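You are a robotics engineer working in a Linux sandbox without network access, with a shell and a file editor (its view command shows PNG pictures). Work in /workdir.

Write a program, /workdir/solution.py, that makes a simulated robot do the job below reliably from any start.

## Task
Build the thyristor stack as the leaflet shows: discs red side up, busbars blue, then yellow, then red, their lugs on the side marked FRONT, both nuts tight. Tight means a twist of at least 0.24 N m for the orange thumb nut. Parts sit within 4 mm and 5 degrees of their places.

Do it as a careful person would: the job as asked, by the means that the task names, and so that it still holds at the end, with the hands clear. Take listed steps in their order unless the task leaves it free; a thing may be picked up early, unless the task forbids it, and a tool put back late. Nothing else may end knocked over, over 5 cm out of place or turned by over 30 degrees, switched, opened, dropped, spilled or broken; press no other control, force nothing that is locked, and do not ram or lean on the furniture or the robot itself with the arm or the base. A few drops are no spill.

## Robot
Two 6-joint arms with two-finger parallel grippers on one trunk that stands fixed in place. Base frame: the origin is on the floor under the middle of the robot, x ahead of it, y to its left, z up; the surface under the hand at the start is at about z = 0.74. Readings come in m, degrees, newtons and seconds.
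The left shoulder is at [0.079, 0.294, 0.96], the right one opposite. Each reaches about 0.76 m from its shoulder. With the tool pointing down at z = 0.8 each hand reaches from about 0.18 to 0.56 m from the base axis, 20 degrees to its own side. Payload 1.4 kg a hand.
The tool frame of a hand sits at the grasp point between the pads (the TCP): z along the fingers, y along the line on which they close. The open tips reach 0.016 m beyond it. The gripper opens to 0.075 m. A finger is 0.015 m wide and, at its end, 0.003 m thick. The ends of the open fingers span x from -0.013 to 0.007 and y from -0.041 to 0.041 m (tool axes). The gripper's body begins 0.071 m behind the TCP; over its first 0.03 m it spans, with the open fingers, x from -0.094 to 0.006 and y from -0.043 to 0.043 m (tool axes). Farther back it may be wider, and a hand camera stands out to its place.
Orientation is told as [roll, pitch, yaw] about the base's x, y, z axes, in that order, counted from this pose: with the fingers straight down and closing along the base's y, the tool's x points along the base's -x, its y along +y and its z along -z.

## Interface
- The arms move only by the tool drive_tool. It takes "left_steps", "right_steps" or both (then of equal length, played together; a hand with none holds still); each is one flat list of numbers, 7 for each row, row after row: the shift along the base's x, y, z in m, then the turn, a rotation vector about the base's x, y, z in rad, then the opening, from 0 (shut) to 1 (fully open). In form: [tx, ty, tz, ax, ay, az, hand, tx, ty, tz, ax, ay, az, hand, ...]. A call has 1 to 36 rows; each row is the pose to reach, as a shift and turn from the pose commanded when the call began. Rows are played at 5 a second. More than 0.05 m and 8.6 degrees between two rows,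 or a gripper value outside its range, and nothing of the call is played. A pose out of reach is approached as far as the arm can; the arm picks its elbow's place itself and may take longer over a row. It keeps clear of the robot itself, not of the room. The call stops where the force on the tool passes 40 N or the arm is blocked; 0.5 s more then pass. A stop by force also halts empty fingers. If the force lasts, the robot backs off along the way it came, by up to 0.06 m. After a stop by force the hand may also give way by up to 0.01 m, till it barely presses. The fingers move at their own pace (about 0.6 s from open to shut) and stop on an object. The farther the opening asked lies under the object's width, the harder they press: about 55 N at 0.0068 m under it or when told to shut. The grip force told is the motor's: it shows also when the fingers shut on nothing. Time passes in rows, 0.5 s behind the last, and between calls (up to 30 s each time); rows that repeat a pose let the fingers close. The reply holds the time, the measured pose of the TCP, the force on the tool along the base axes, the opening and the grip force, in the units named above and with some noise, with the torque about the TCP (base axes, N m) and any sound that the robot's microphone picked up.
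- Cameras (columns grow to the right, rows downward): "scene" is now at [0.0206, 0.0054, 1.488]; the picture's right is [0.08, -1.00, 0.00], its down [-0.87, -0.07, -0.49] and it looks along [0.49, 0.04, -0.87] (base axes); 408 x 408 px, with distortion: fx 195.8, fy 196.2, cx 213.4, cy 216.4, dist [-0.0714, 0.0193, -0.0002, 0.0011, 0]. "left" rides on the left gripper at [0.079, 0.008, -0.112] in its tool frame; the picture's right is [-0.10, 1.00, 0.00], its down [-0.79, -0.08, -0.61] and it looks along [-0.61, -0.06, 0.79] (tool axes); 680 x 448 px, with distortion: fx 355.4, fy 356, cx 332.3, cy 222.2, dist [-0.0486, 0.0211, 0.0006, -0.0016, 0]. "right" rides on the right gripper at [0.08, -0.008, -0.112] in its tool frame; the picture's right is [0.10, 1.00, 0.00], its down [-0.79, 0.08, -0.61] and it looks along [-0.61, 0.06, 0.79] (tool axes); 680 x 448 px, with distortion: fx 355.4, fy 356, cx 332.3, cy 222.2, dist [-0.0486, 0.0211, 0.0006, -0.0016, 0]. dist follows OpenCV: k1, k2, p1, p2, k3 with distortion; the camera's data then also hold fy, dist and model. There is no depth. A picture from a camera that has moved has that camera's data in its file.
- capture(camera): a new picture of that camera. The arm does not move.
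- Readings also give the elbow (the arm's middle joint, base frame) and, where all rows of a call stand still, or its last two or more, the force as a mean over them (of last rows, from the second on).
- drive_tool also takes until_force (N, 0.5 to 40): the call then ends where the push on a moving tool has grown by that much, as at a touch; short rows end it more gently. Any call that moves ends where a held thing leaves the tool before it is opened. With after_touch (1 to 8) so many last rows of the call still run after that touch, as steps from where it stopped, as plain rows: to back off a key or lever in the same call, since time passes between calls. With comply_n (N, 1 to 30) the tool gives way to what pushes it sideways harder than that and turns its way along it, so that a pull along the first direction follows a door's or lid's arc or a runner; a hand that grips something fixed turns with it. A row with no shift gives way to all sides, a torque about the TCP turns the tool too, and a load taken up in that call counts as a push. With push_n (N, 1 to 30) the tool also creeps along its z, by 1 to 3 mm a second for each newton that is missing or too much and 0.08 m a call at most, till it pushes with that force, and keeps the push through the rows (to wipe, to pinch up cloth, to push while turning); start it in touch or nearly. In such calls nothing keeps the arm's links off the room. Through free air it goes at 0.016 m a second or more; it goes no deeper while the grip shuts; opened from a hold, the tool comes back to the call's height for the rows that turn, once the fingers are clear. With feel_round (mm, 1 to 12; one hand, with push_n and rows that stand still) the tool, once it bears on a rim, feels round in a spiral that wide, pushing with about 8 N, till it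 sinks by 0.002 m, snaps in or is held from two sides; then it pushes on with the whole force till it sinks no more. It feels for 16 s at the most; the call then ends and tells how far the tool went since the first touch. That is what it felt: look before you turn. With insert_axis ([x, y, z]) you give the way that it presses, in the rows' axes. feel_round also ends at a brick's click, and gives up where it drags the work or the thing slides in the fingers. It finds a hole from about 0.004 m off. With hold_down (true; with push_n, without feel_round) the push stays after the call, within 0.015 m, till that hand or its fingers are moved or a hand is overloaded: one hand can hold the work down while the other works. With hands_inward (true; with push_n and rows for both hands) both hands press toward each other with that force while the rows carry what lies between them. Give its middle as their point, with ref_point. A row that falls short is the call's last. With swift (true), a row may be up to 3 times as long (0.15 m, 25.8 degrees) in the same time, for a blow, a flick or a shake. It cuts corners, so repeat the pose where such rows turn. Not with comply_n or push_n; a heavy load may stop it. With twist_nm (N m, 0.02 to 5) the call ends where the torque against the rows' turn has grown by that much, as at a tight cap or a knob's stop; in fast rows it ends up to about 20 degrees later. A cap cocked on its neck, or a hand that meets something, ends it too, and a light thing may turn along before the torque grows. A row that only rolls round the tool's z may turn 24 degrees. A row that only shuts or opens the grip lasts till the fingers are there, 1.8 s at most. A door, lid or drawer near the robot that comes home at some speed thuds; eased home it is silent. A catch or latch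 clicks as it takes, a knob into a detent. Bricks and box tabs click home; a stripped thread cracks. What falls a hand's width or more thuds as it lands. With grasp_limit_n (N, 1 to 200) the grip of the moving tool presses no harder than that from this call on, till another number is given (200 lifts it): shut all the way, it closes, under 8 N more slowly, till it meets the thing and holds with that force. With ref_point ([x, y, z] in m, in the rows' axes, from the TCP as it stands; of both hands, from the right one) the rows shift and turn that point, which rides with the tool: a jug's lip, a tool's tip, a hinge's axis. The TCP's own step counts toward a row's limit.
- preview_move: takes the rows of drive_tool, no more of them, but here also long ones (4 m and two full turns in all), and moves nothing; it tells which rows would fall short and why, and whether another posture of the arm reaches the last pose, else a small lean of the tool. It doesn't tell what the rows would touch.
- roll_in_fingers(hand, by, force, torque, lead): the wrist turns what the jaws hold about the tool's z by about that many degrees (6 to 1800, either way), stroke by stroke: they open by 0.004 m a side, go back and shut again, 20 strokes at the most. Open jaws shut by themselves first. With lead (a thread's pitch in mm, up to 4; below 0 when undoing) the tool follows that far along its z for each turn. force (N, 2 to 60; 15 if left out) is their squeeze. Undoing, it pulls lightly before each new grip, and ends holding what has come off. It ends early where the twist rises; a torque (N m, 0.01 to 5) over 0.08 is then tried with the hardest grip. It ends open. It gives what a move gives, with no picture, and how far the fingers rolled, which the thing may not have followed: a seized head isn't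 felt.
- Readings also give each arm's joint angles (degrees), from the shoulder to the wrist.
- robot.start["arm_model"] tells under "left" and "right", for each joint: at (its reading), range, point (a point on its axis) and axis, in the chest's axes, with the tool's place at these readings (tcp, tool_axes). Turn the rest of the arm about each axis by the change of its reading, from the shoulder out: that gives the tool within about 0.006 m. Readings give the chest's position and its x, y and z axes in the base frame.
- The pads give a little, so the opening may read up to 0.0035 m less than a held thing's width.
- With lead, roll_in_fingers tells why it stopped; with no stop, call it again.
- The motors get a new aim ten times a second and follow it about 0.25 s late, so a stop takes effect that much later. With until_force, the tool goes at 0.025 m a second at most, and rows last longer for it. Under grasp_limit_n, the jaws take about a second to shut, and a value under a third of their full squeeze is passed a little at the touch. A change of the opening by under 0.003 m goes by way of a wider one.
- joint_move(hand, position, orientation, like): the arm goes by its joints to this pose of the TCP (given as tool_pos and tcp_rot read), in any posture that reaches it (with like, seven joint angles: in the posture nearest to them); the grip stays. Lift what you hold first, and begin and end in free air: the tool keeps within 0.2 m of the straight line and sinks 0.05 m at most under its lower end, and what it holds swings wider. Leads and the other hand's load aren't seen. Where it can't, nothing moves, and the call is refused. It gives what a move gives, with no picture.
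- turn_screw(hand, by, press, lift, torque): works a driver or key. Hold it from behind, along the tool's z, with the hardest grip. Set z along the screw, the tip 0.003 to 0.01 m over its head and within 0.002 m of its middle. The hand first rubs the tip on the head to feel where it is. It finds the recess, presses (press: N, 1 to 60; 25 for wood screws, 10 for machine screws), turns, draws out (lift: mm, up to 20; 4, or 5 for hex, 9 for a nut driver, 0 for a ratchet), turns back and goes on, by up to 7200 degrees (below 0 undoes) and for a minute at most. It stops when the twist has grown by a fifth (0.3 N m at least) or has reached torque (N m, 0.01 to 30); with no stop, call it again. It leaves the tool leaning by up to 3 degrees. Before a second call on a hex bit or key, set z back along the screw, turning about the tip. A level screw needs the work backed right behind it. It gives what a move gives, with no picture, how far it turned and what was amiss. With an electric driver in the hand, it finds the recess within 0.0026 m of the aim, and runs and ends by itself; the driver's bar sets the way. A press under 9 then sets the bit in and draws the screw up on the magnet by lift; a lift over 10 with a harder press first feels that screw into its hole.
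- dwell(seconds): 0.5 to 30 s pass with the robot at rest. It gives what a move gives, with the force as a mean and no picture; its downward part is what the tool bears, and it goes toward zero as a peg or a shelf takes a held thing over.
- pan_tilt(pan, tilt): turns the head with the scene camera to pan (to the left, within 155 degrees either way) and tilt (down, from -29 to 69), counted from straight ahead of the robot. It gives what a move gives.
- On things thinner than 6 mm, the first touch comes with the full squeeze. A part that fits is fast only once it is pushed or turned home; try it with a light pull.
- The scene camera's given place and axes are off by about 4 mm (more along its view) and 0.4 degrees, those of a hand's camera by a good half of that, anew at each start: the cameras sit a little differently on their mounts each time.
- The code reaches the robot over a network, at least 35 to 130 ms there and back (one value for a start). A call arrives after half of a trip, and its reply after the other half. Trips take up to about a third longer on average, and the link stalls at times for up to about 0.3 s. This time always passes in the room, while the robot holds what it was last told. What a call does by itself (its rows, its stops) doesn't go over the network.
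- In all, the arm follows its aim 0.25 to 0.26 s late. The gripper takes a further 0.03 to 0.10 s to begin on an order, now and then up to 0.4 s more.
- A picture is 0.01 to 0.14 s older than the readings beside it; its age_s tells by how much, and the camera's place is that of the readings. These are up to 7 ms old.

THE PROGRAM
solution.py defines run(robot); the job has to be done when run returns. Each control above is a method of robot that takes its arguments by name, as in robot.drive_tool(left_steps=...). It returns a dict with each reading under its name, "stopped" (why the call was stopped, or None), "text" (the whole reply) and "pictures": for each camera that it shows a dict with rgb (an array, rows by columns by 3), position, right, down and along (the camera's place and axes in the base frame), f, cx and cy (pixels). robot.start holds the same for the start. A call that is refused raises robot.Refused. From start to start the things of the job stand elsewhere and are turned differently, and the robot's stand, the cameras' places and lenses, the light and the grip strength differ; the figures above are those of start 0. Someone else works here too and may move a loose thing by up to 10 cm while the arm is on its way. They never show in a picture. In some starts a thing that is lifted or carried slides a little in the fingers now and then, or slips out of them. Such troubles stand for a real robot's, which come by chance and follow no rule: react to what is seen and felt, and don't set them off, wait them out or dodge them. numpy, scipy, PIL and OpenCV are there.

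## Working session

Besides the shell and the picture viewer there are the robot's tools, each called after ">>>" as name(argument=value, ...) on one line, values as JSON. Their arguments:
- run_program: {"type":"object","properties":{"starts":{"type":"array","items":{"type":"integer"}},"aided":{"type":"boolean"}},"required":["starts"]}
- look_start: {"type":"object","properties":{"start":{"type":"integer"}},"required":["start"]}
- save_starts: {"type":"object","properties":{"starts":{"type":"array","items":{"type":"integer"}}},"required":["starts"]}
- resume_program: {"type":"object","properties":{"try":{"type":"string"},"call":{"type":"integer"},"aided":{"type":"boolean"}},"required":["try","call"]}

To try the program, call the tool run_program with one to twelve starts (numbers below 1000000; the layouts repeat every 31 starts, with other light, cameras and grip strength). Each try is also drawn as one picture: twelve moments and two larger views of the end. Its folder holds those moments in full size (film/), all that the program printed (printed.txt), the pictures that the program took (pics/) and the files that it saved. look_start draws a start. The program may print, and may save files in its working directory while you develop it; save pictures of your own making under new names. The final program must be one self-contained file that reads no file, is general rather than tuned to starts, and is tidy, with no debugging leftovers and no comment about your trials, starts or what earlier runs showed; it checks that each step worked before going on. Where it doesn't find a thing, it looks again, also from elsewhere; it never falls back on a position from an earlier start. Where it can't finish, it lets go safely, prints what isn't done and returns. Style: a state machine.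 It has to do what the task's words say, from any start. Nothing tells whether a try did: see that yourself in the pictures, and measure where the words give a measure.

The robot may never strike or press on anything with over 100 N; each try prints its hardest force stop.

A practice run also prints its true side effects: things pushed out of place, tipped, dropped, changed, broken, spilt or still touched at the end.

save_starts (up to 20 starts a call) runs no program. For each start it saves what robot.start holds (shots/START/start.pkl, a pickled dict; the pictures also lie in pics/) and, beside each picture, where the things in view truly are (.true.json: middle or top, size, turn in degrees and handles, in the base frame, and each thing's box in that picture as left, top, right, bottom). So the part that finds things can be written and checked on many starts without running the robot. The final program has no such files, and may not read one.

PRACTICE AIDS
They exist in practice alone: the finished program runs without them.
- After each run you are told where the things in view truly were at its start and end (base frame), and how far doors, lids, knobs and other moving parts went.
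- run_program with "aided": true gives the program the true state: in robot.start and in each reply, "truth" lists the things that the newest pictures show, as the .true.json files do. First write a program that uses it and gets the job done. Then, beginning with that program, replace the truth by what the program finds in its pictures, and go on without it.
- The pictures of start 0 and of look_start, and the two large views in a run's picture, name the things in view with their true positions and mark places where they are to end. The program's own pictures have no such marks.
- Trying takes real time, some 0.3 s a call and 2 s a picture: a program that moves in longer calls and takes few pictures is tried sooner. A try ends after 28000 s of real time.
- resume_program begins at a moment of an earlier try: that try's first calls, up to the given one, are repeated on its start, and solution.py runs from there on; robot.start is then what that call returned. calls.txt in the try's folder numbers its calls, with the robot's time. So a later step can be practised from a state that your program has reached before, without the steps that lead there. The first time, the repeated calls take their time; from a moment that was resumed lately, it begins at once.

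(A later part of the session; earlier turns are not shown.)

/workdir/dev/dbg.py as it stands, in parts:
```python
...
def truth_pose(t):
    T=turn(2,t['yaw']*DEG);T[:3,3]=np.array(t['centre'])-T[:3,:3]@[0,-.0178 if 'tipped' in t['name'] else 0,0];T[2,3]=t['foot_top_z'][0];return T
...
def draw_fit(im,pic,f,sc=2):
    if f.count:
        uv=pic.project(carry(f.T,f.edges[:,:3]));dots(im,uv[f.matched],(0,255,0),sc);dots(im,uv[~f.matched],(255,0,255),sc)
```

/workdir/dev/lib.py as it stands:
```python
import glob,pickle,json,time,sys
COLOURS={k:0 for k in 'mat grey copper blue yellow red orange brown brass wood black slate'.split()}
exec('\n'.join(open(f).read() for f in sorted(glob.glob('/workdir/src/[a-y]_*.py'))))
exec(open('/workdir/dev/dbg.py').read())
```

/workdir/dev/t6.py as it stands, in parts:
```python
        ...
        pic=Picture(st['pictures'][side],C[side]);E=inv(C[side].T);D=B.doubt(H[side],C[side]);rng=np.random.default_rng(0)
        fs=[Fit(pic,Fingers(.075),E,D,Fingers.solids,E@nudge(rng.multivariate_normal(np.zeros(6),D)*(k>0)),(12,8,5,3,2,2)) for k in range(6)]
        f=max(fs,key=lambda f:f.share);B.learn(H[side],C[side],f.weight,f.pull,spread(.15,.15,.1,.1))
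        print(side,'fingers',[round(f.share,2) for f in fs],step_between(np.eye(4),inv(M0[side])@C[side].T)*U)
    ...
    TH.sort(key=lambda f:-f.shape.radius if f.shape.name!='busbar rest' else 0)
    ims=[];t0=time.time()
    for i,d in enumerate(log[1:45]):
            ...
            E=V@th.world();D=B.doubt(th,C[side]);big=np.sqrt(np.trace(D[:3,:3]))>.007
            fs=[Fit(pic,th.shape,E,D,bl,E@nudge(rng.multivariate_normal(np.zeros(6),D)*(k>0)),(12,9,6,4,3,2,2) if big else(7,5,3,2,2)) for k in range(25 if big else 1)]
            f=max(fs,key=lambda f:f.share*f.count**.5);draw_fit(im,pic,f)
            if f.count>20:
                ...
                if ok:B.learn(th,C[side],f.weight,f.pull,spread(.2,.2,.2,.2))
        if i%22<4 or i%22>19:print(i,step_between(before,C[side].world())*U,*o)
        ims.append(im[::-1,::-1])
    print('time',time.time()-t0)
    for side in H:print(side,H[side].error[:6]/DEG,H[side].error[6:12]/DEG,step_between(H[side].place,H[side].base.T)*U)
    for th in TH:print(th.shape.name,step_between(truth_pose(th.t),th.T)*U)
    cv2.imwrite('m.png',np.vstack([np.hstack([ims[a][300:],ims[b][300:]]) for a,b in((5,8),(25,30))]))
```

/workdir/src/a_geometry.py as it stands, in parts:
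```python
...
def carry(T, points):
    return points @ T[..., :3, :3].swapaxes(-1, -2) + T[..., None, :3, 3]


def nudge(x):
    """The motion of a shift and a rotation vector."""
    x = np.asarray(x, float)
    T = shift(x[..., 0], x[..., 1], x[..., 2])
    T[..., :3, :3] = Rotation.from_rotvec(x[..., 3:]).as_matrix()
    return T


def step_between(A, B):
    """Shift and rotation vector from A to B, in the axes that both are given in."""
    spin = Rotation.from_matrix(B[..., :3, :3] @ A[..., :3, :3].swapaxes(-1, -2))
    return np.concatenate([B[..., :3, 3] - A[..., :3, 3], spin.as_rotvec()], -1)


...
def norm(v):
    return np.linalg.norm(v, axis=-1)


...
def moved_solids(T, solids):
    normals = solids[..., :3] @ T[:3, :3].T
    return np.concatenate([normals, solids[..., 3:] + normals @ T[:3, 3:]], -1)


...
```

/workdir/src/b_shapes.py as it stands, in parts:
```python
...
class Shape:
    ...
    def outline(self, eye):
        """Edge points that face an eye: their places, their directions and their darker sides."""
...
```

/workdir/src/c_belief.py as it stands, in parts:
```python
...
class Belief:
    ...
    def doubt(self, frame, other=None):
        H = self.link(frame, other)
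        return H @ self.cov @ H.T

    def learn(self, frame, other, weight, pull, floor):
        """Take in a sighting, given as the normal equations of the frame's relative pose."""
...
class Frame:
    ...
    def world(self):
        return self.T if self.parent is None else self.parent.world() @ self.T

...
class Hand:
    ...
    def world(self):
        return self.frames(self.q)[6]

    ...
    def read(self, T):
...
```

View /workdir/m.png

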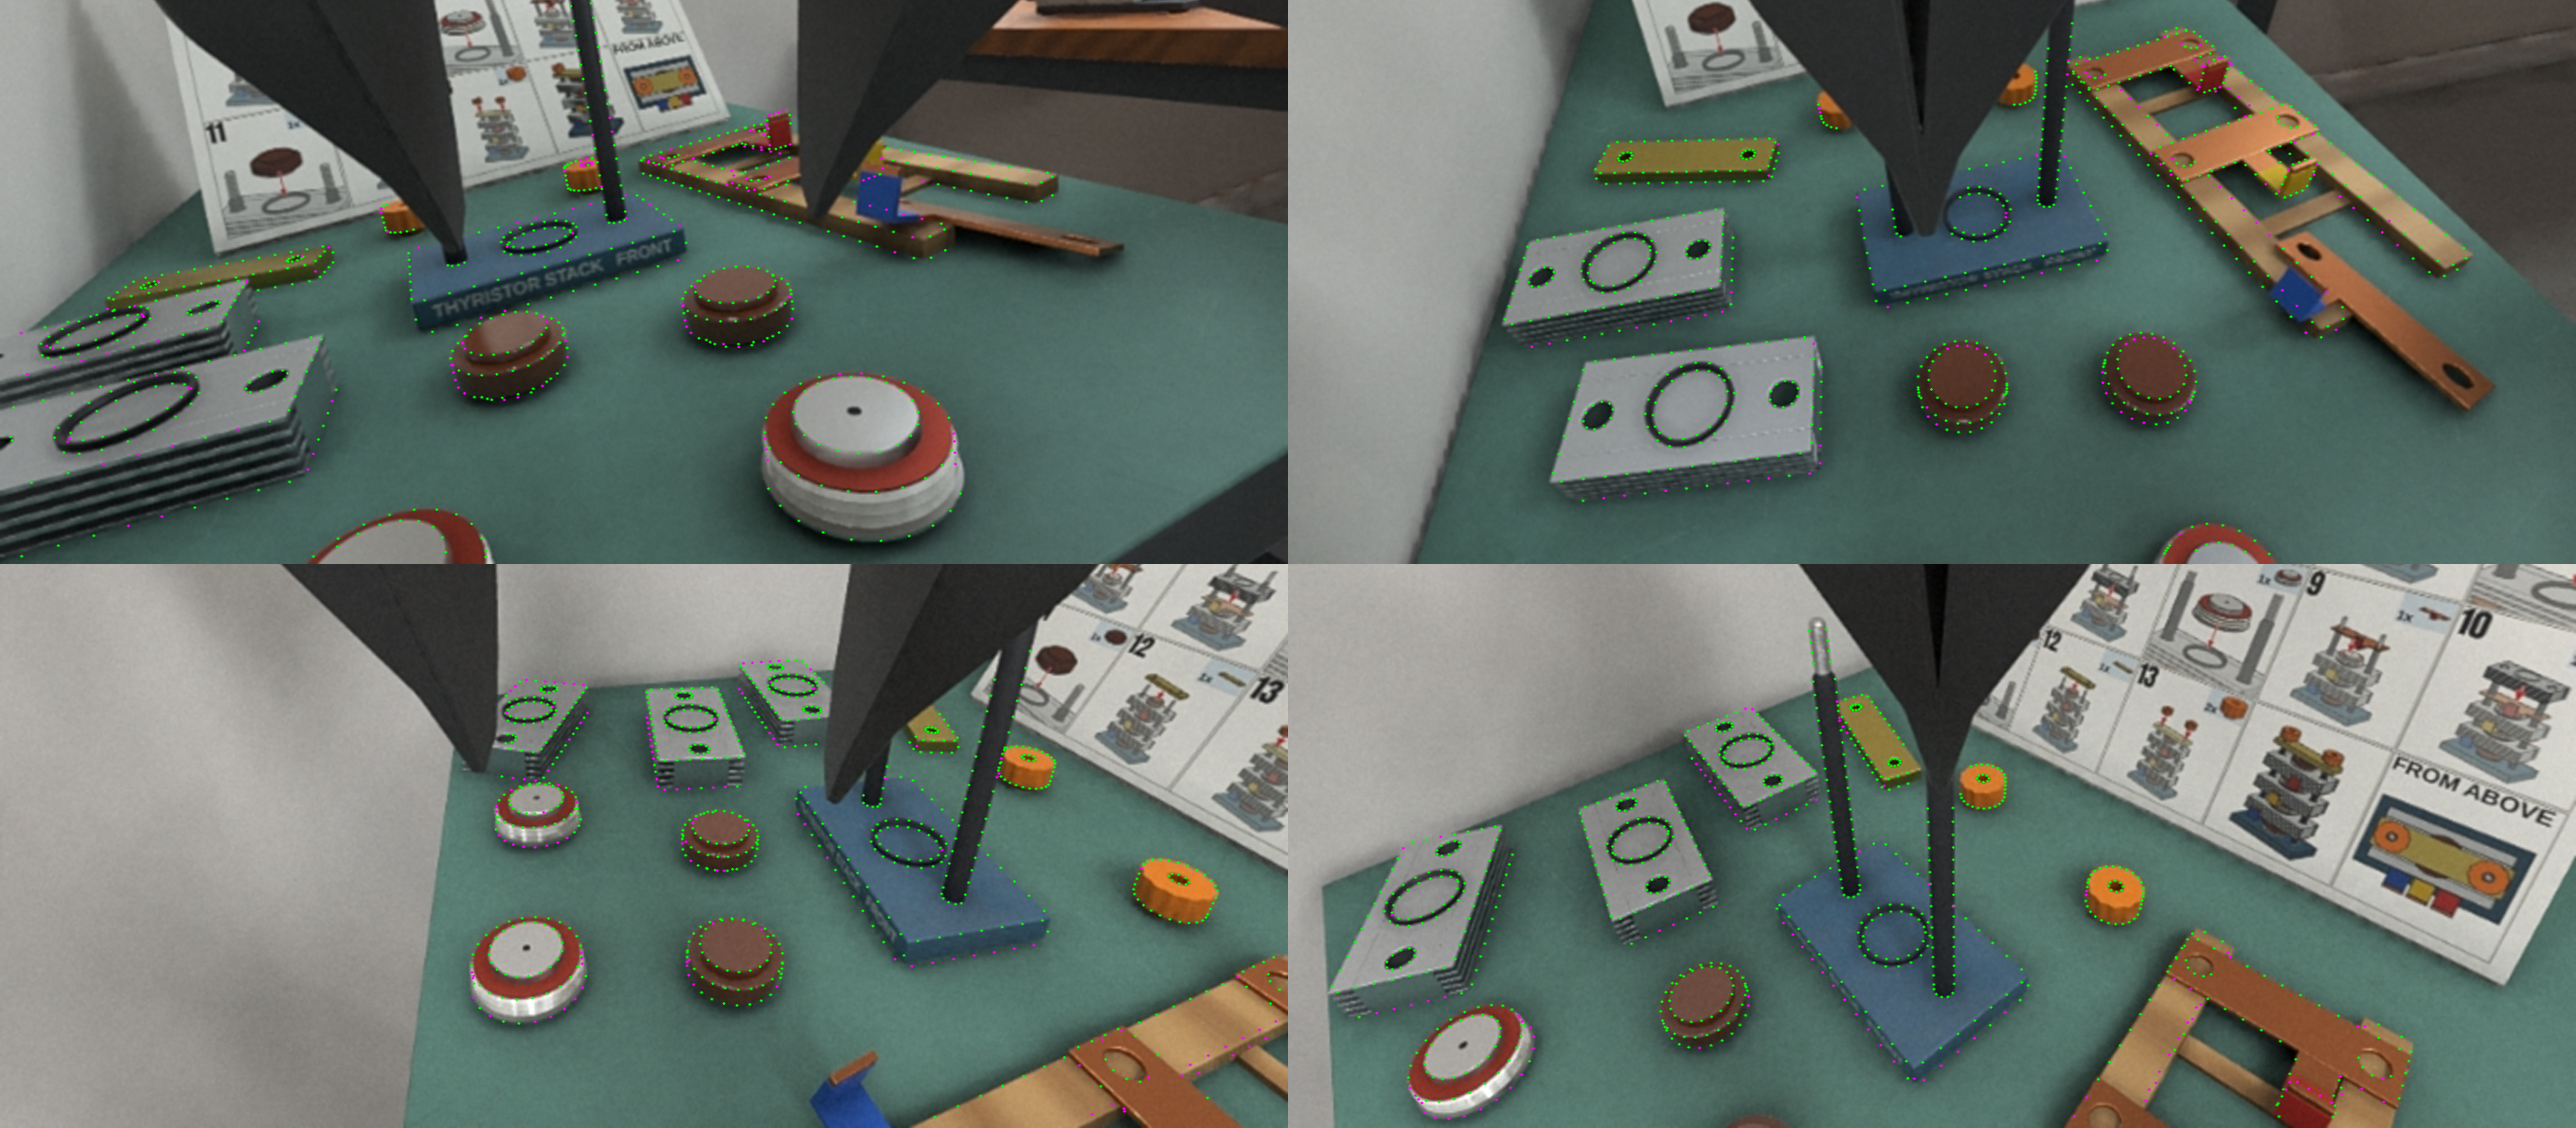

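```bash
cd /workdir; python - <<'EOF'
s=open('src/d_vision.py').read()
s=s.replace("""    def project(self, points):""","""        xx, yy, xy = (cv2.GaussianBlur((a * b).sum(2), (0, 0), 1.5)
                      for a, b in ((self.gx, self.gx), (self.gy, self.gy), (self.gx, self.gy)))
        self.grain = np.dstack([xx - yy, 2 * xy]) / (xx + yy + 6)[..., None]

    def project(self, points):""").replace("0, 1) / 32\n\n        xx","0, 1) / 32\n        xx")
s=s.replace("""class Fit:""","""    def facing_edges(self, shape, T, blockers):
        edges = shape.outline(inv(T)[:3, 3])
        return edges[self.shows(carry(T, edges[:, :3]), np.concatenate([blockers, moved_solids(T, shape.solids)]))]

    def sweep(self, shape, T, doubt, blockers, keep=4):
        \"\"\"The poses near T whose edges best follow the grain of the picture.\"\"\"
        edges = self.facing_edges(shape, T, blockers)
        if len(edges) < 8:
            return [T]
        edges, random = edges[::len(edges) // 60 + 1], np.random.default_rng(0)
        values, axes = np.linalg.eigh(doubt)
        best = np.zeros((1, 6))
        for scale, count in ((1.1, 2000), (0.3, 800), (0.15, 400)):
            x = best[np.arange(count) % len(best)]
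            x[len(best):] += scale * (random.normal(size=(count - len(best), 6)) * np.sqrt(abs(values))) @ axes.T
            poses = T @ nudge(x)
            uv = self.project(carry(poses, edges[:, :3]))
            t = self.project(carry(poses, edges[:, :3] + 1e-4 * edges[:, 3:6])) - uv
            twice = np.stack([t[..., 1] ** 2 - t[..., 0] ** 2, -2 * t[..., 0] * t[..., 1]], -1)
            score = (sample(self.grain, uv) * twice / (norm(twice)[..., None] + 1e-12)).sum(2).mean(1)
            chosen = []
            while len(chosen) < 12 and score.max() > -1:
                chosen.append(score.argmax())
                score[norm(uv[:, ::6] - uv[chosen[-1], ::6]).mean(1) < 3] = -1
            best = x[chosen]
        return list(T @ nudge(best[:keep]))


class Fit:""").replace("found\n\n\n    def facing","found\n\n    def facing")
s=s.replace("""                edges = shape.outline(inv(T)[:3, 3])
                solids = np.concatenate([blockers, moved_solids(T, shape.solids)])
                edges = edges[picture.shows(carry(T, edges[:, :3]), solids)]
""","""                edges = picture.facing_edges(shape, T, blockers)
""")
s=s.replace("""class Fingers:""","""def best_fit(picture, shape, expected, doubt, blockers, guess=None):
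    \"\"\"Fit from the expected pose; sweep for better beginnings when that is not clearly right.\"\"\"
    fits = [Fit(picture, shape, expected, doubt, blockers, guess)]
    blur = np.sqrt(np.trace(doubt[:3, :3])) * picture.focal[0] / norm(expected[:3, 3])
    if blur > 5 or (blur > 2.5 and fits[0].share < 0.7):
        starts = picture.sweep(shape, expected if guess is None else guess, doubt, blockers)
        fits += [Fit(picture, shape, expected, doubt, blockers, start) for start in starts]
    return max(fits, key=lambda fit: fit.share * np.sqrt(fit.count) - 0.02 * min(fit.surprise, 100))


class Fingers:""")
open('src/d_vision.py','w').write(s)
s=open('dev/t6.py').read()
a=s.index("        fs=[Fit(pic,Fingers");b=s.index("B.learn(H[side]")
s=s[:a]+"        f=best_fit(pic,Fingers(.075),E,D,Fingers.solids);fs=[f];"+s[b:]
a=s.index("            fs=[Fit(pic,th.shape");b=s.index("draw_fit(im,pic,f)")
s=s[:a]+"            f=best_fit(pic,th.shape,E,D,bl);"+s[b:]
s=s.replace("if i%22<4 or i%22>19:print(i,step_between(before,C[side].world())*U,*o)","inn.append(step_between(before@inv(C[side].T),H[side].world())*U)\n        if i%22<3 or '!' in ''.join(o):print(i,inn[-1],*[a for a in o if '!' in a])")
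s=s.replace("ims=[];t0","inn=[];ims=[];t0").replace("print('time',","inn=np.array(inn);print('innov',np.sqrt((inn[8:22]**2).mean(0)),np.sqrt((inn[30:]**2).mean(0)));print('time',")
s=s.replace("    for th in TH:print(th.shape.name,step_between(truth_pose(th.t),th.T)*U)","    e=np.array([step_between(truth_pose(th.t),th.T)*U for th in TH]);print('things',e.mean(0),e.std(0))")
open('dev/t6.py','w').write(s)
EOF
python dev/t6.py 008_start0 008_start21 008_start22
```

```text
build 2.34790301322937
left fingers [np.float64(0.88)] [-5.02  0.38  2.64 -0.06 -0.17  0.17]
right fingers [np.float64(0.78)] [-0.76 -1.55 -1.21  0.05  0.   -0.04]
0 [-3.18  0.22  5.72 -1.47 -0.85 -1.32] thum!0.45/0
1 [-0.13  0.66 -5.7   0.15  0.1   0.06]
2 [ 1.35  1.38  0.17  0.05 -0.15  0.38]
22 [-1.68  1.38  4.73  1.55 -1.76  0.49] busb!0.48/1
23 [-0.22  3.42  2.52  0.4  -0.03  0.12]
24 [-0.8   1.45 -1.01  0.18 -0.03 -0.05]
25 [ 0.36  0.11  0.37  0.07 -0.09 -0.18] busb!0.45/0
26 [-0.31  0.06  0.44 -0.01 -0.04  0.13] yell!0.48/3 busb!0.45/0
33 [-0.12 -0.59 -0.16 -0.04  0.02 -0.04] busb!0.43/1
36 [-0.39  0.32 -0.16  0.01  0.06  0.11] busb!0.43/0
38 [-0.14  0.4   0.19  0.05 -0.01  0.11] busb!0.45/0
innov [0.34 0.6  0.37 0.08 0.05 0.15] [0.24 0.59 0.4  0.06 0.05 0.09]
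time 6.795649766921997
left [ 0.61 -0.68  0.96 -2.15 -1.66  0.56] [ 0.    0.04 -0.02  0.49  0.09  0.  ] [-3.7   1.34  2.15 -0.13 -0.06  0.02]
right [ 0.05 -0.9   0.25 -2.08  1.09  0.02] [0.   0.05 0.   0.34 0.5  0.  ] [-6.   -3.49  0.36 -0.   -0.03  0.  ]
things [ 1.53  0.23  0.    0.07 -0.16 -0.01] [0.53 0.52 0.27 0.17 0.14 0.3 ]
left fingers [np.float64(0.91)] [-0.53 -0.97  1.41 -0.12 -0.03  0.06]
right fingers [np.float64(0.95)] [ 2.12 -0.1   7.11 -0.04  0.    0.08]
0 [ 0.33  0.29 -1.47  0.85  0.97  0.4 ]
1 [-0.58  0.53  0.1   0.07 -0.01  0.11]
2 [ 0.99  2.27  0.84 -0.04  0.14  0.18]
10 [-0.94  0.74 -0.32  0.09  0.02  0.1 ] busb!0.50/1
16 [-0.85 -0.28 -0.39  0.12  0.02 -0.23] busb!0.49/1
18 [-0.49  0.15 -0.15  0.06  0.09  0.02] busb!0.43/0
22 [ 2.39 -7.75 -4.12 -2.24  0.92  0.92] busb!0.39/0
23 [-2.63  3.7  -0.41  0.13  0.56 -0.23] busb!0.35/1
24 [ 0.78 -0.73 -0.87 -0.18  0.14 -0.18]
25 [-0.33  0.41  0.5   0.1  -0.13  0.25] busb!0.43/0
27 [ 0.6   0.64 -0.08  0.03 -0.14  0.07] busb!0.48/0
28 [ 0.25 -0.49 -0.17  0.    0.04 -0.13] busb!0.36/0
29 [ 0.21 -0.16 -0.12 -0.   -0.02 -0.08] busb!0.50/1
32 [ 0.29 -0.15  0.25  0.05 -0.01 -0.07] busb!0.43/0
34 [-0.46  0.33 -0.51 -0.03  0.1   0.08] cool!0.43/0
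40 [-0.61  1.14  0.09  0.08  0.06  0.14] cool!0.50/0 disc!0.46/1 busb!0.45/1
42 [-0.47  0.95 -0.07  0.07  0.04  0.26] busb!0.31/1
innov [0.51 0.72 0.34 0.07 0.09 0.21] [0.42 0.7  0.24 0.08 0.05 0.15]
time 6.427955865859985
left [-0.42 -0.62  0.8  -0.02  1.4  -0.67] [ 0.    0.05 -0.03  0.61  0.23  0.  ] [ 2.61 -0.29 -0.24 -0.36 -0.14 -0.02]
right [-0.25 -0.69  0.28  1.49  0.37 -1.24] [0.   0.05 0.01 0.39 0.16 0.  ] [ 4.68  0.95 -2.72 -0.25 -0.34 -0.01]
things [-1.19 -0.11  0.    0.02 -0.18 -0.08] [0.66 0.38 0.21 0.14 0.13 0.11]
left fingers [np.float64(0.97)] [-2.    1.04  2.08 -0.1  -0.01 -0.09]
right fingers [np.float64(0.96)] [-0.6  -0.23 -3.5  -0.11 -0.01 -0.01]
0 [-1.98  5.8  -4.13  1.67  3.62  4.55]
1 [-3.8  -0.65 -2.53  0.06  0.29 -0.39]
2 [0.67 1.79 0.58 0.11 0.02 0.21]
3 [-2.9   1.88 -1.53 -0.07 -0.2   0.75] busb!0.46/4
4 [-0.93  1.07 -1.63  0.28 -0.02 -0.29] busb!0.48/1
10 [-0.51  0.8  -0.57  0.11  0.1  -0.1 ] busb!0.49/1
19 [ 0.14  0.7  -0.27  0.1   0.01  0.05] red !0.50/0
21 [-0.96  0.94 -0.61  0.18  0.31  0.23] foot!0.11/4 yell!0.18/0 cool!0.12/0 cool!0.14/1 clam!0.27/1 disc!0.20/0 insu!0.20/0 insu!0.05/0 thum!0.15/1
22 [ 2.23 -1.5   2.17 -3.82 -1.77  3.94]
23 [-1.36  1.54 -0.28 -0.1   0.07  0.12]
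24 [-1.33  0.15 -0.72  0.01 -0.08  0.07]
25 [-0.71  0.32 -0.19 -0.09  0.09 -0.04] disc!0.43/0 busb!0.50/0
28 [ 0.36 -1.05 -0.23 -0.05  0.02 -0.18] busb!0.44/1
29 [-0.24 -0.14  0.55  0.1  -0.01 -0.07] busb!0.40/0
30 [ 0.51 -0.14  0.18  0.04 -0.13 -0.08] busb!0.47/0
33 [-0.52  0.41  0.04  0.04  0.02  0.23] busb!0.49/1
34 [-0.07 -0.08  0.21 -0.01 -0.01  0.01] busb!0.46/1
35 [-0.05 -0.13  0.12  0.01  0.01  0.02] busb!0.41/1
37 [ 0.04 -0.78 -0.19  0.    0.08 -0.2 ] busb!0.43/2
39 [-0.1   0.44  0.13  0.03 -0.02  0.04] busb!0.43/1
innov [0.45 0.77 0.33 0.08 0.1  0.15] [0.44 0.43 0.23 0.05 0.06 0.13]
time 6.605396509170532
left [ 0.46  0.19  0.41  2.71  1.2  -4.45] [ 0.    0.03 -0.04  0.23 -0.01 -0.  ] [ 8.48 -3.36 -0.56  0.26 -0.27  0.02]
right [ 1.05 -0.58  0.45  0.18 -3.04 -4.53] [ 0.    0.03 -0.01  0.24  0.35  0.  ] [2.24 2.71 0.29 0.28 0.05 0.04]
things [-1.85  0.04 -0.    0.03 -0.15  0.3 ] [0.77 0.77 0.21 0.11 0.14 0.33]
```

```bash
cd /workdir; ls; ls src dev runs; wc -l src/*.py dev/*.py; cat src/a_geometry.py
```

```text
a.png
b.png
dbg_007_start7.png
dbg_008_start0.png
dbg_008_start21.png
dbg_008_start22.png
dev
m.png
m2.png
pics
runs
shots
solution.py
src
start0
survey.py
survey2.py
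t2.txt
dev:
base.py
cams.pkl
cams2.pkl
collect.py
crop.py
dbg.py
dims.pkl
e1.py
e2.py
err.pkl
fing.py
kin.py
lib.py
mock.py
mont.py
see0.py
t1.py
t2.py
t3.py
t4.py
t5.py
t6.py

runs:
002_start1
004_start0
005_start0
006_start0
007_start0
007_start21
007_start7
008_start0
008_start21
008_start22
009_start0
010_start0

src:
a_geometry.py
b_shapes.py
c_belief.py
d_vision.py
  162 src/a_geometry.py
  233 src/b_shapes.py
  167 src/c_belief.py
  155 src/d_vision.py
   24 dev/base.py
   60 dev/collect.py
   11 dev/crop.py
   14 dev/dbg.py
   21 dev/e1.py
   20 dev/e2.py
   72 dev/fing.py
   49 dev/kin.py
    4 dev/lib.py
    7 dev/mock.py
   14 dev/mont.py
  179 dev/see0.py
   23 dev/t1.py
   27 dev/t2.py
   50 dev/t3.py
   27 dev/t4.py
   22 dev/t5.py
   41 dev/t6.py
 1382 total
import cv2
import numpy as np
from scipy import ndimage
from scipy.spatial import ConvexHull
from scipy.spatial.transform import Rotation

MM, DEG = 1e-3, np.pi / 180
EX, EY, EZ = np.eye(3)
TABLE = 0.74


class Trouble(Exception):
    """A step did not work out."""


# ---------------------------------------------------------------- rigid motions

def shift(x=0.0, y=0.0, z=0.0):
    x, y, z = np.broadcast_arrays(x, y, z)
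    T = np.tile(np.eye(4), x.shape + (1, 1))
    T[..., :3, 3] = np.stack([x, y, z], -1)
    return T


def turn(axis, angle):
    """Turn about the x (0), y (1) or z (2) axis."""
    i, j = (axis + 1) % 3, (axis + 2) % 3
    T = np.tile(np.eye(4), np.shape(angle) + (1, 1))
    T[..., i, i] = T[..., j, j] = np.cos(angle)
    T[..., j, i] = np.sin(angle)
    T[..., i, j] = -np.sin(angle)
    return T


def inv(T):
    out = T.copy()
    out[..., :3, :3] = T[..., :3, :3].swapaxes(-1, -2)
    out[..., :3, 3:] = -out[..., :3, :3] @ T[..., :3, 3:]
    return out


def carry(T, points):
    return points @ T[..., :3, :3].swapaxes(-1, -2) + T[..., None, :3, 3]


def nudge(x):
    """The motion of a shift and a rotation vector."""
    x = np.asarray(x, float)
    T = shift(x[..., 0], x[..., 1], x[..., 2])
    T[..., :3, :3] = Rotation.from_rotvec(x[..., 3:]).as_matrix()
    return T


def step_between(A, B):
    """Shift and rotation vector from A to B, in the axes that both are given in."""
    spin = Rotation.from_matrix(B[..., :3, :3] @ A[..., :3, :3].swapaxes(-1, -2))
    return np.concatenate([B[..., :3, 3] - A[..., :3, 3], spin.as_rotvec()], -1)


def stepped(A, step):
    T = nudge(step)
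    T[..., :3, :3] = T[..., :3, :3] @ A[..., :3, :3]
    T[..., :3, 3] += A[..., :3, 3]
    return T


def between(A, B, count):
    return stepped(A, np.linspace(0, 1, count + 1)[1:, None] * step_between(A, B))


def adjoint(T):
    R, p = T[:3, :3], T[:3, 3]
    return np.block([[R, np.cross(p, R.T).T], [np.zeros((3, 3)), R]])


def norm(v):
    return np.linalg.norm(v, axis=-1)


def yaw_of(T):
    return np.arctan2(T[..., 1, 0], T[..., 0, 0])


def wrap(angle, period=2 * np.pi):
    return (angle + period / 2) % period - period / 2


def grid(*axes):
    """All combinations of the given values, as one flat array for each axis."""
    return [a.ravel() for a in np.meshgrid(*axes, indexing='ij')]


def spread(xy, z, tilt, yaw):
    """Standard deviations of a pose, from mm and degrees."""
    return np.array([xy * MM, xy * MM, z * MM, tilt * DEG, tilt * DEG, yaw * DEG])


DOWN = turn(1, np.pi)


def tool_axes(heading, lean, roll=0.0):
    """The tool pointing down, leant forward along its heading, rolled about its fingers."""
    return turn(2, heading) @ turn(1, -np.asarray(lean)) @ turn(2, roll) @ DOWN


# ---------------------------------------------------------------- convex solids

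FACES = 14


def solid(corners):
    """Half-spaces (normal, offset) of the hull of some points, padded to one length."""
    planes = np.unique(ConvexHull(corners).equations.round(7), axis=0) * [1, 1, 1, -1]
    return planes[np.arange(FACES) % len(planes)]


def box_corners(low, high):
    return np.stack(grid(*zip(low, high)), 1).astype(float)


def moved_solids(T, solids):
    normals = solids[..., :3] @ T[:3, :3].T
    return np.concatenate([normals, solids[..., 3:] + normals @ T[:3, 3:]], -1)


def hidden(eye, points, solids):
    """Which points lie behind one of the solids."""
    if not len(solids) or not len(points):
        return np.zeros(len(points), bool)
    rays = points - eye
    slope = (rays @ solids[..., :3].reshape(-1, 3).T).reshape(len(rays), -1, FACES)
    t = (solids[..., 3] - solids[..., :3] @ eye - 0.3 * MM) / (slope + 1e-12)
    enter = np.where(slope < 0, t, 0).max(2)
    leave = np.where(slope < 0, 9, t).min(2)
    return (enter < np.minimum(leave, 1 - MM / norm(rays)[:, None])).any(1)


def box_distance(points, low, high):
    out = np.maximum(low - points, points - high)
    return norm(np.maximum(out, 0)) + np.minimum(out.max(-1), 0)


class Field:
    """Distance to a union of convex hulls, looked up in a grid."""

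    def __init__(self, hulls, cell, pad=0.03):
        corners = np.vstack(hulls)
        self.cell, self.low = cell, corners.min(0) - pad
        self.size = np.ceil((corners.max(0) + pad - self.low) / cell).astype(int) + 1
        x, y, z = np.ix_(*[self.low[k] + cell * np.arange(self.size[k]) for k in range(3)])
        free = np.ones(self.size, bool)
        for hull in hulls:
            free &= np.any([a * x + b * y + c * z > d + cell / 2
                            for a, b, c, d in ConvexHull(hull).equations * [1, 1, 1, -1]], 0)
        distance = ndimage.distance_transform_edt(free) - ndimage.distance_transform_edt(~free)
        self.values = (distance * cell).astype(np.float32)

    def __call__(self, points):
        index = np.clip(((points - self.low) / self.cell + 0.5).astype(np.int32), 0, self.size - 1)
        return self.values[index[..., 0], index[..., 1], index[..., 2]]
```

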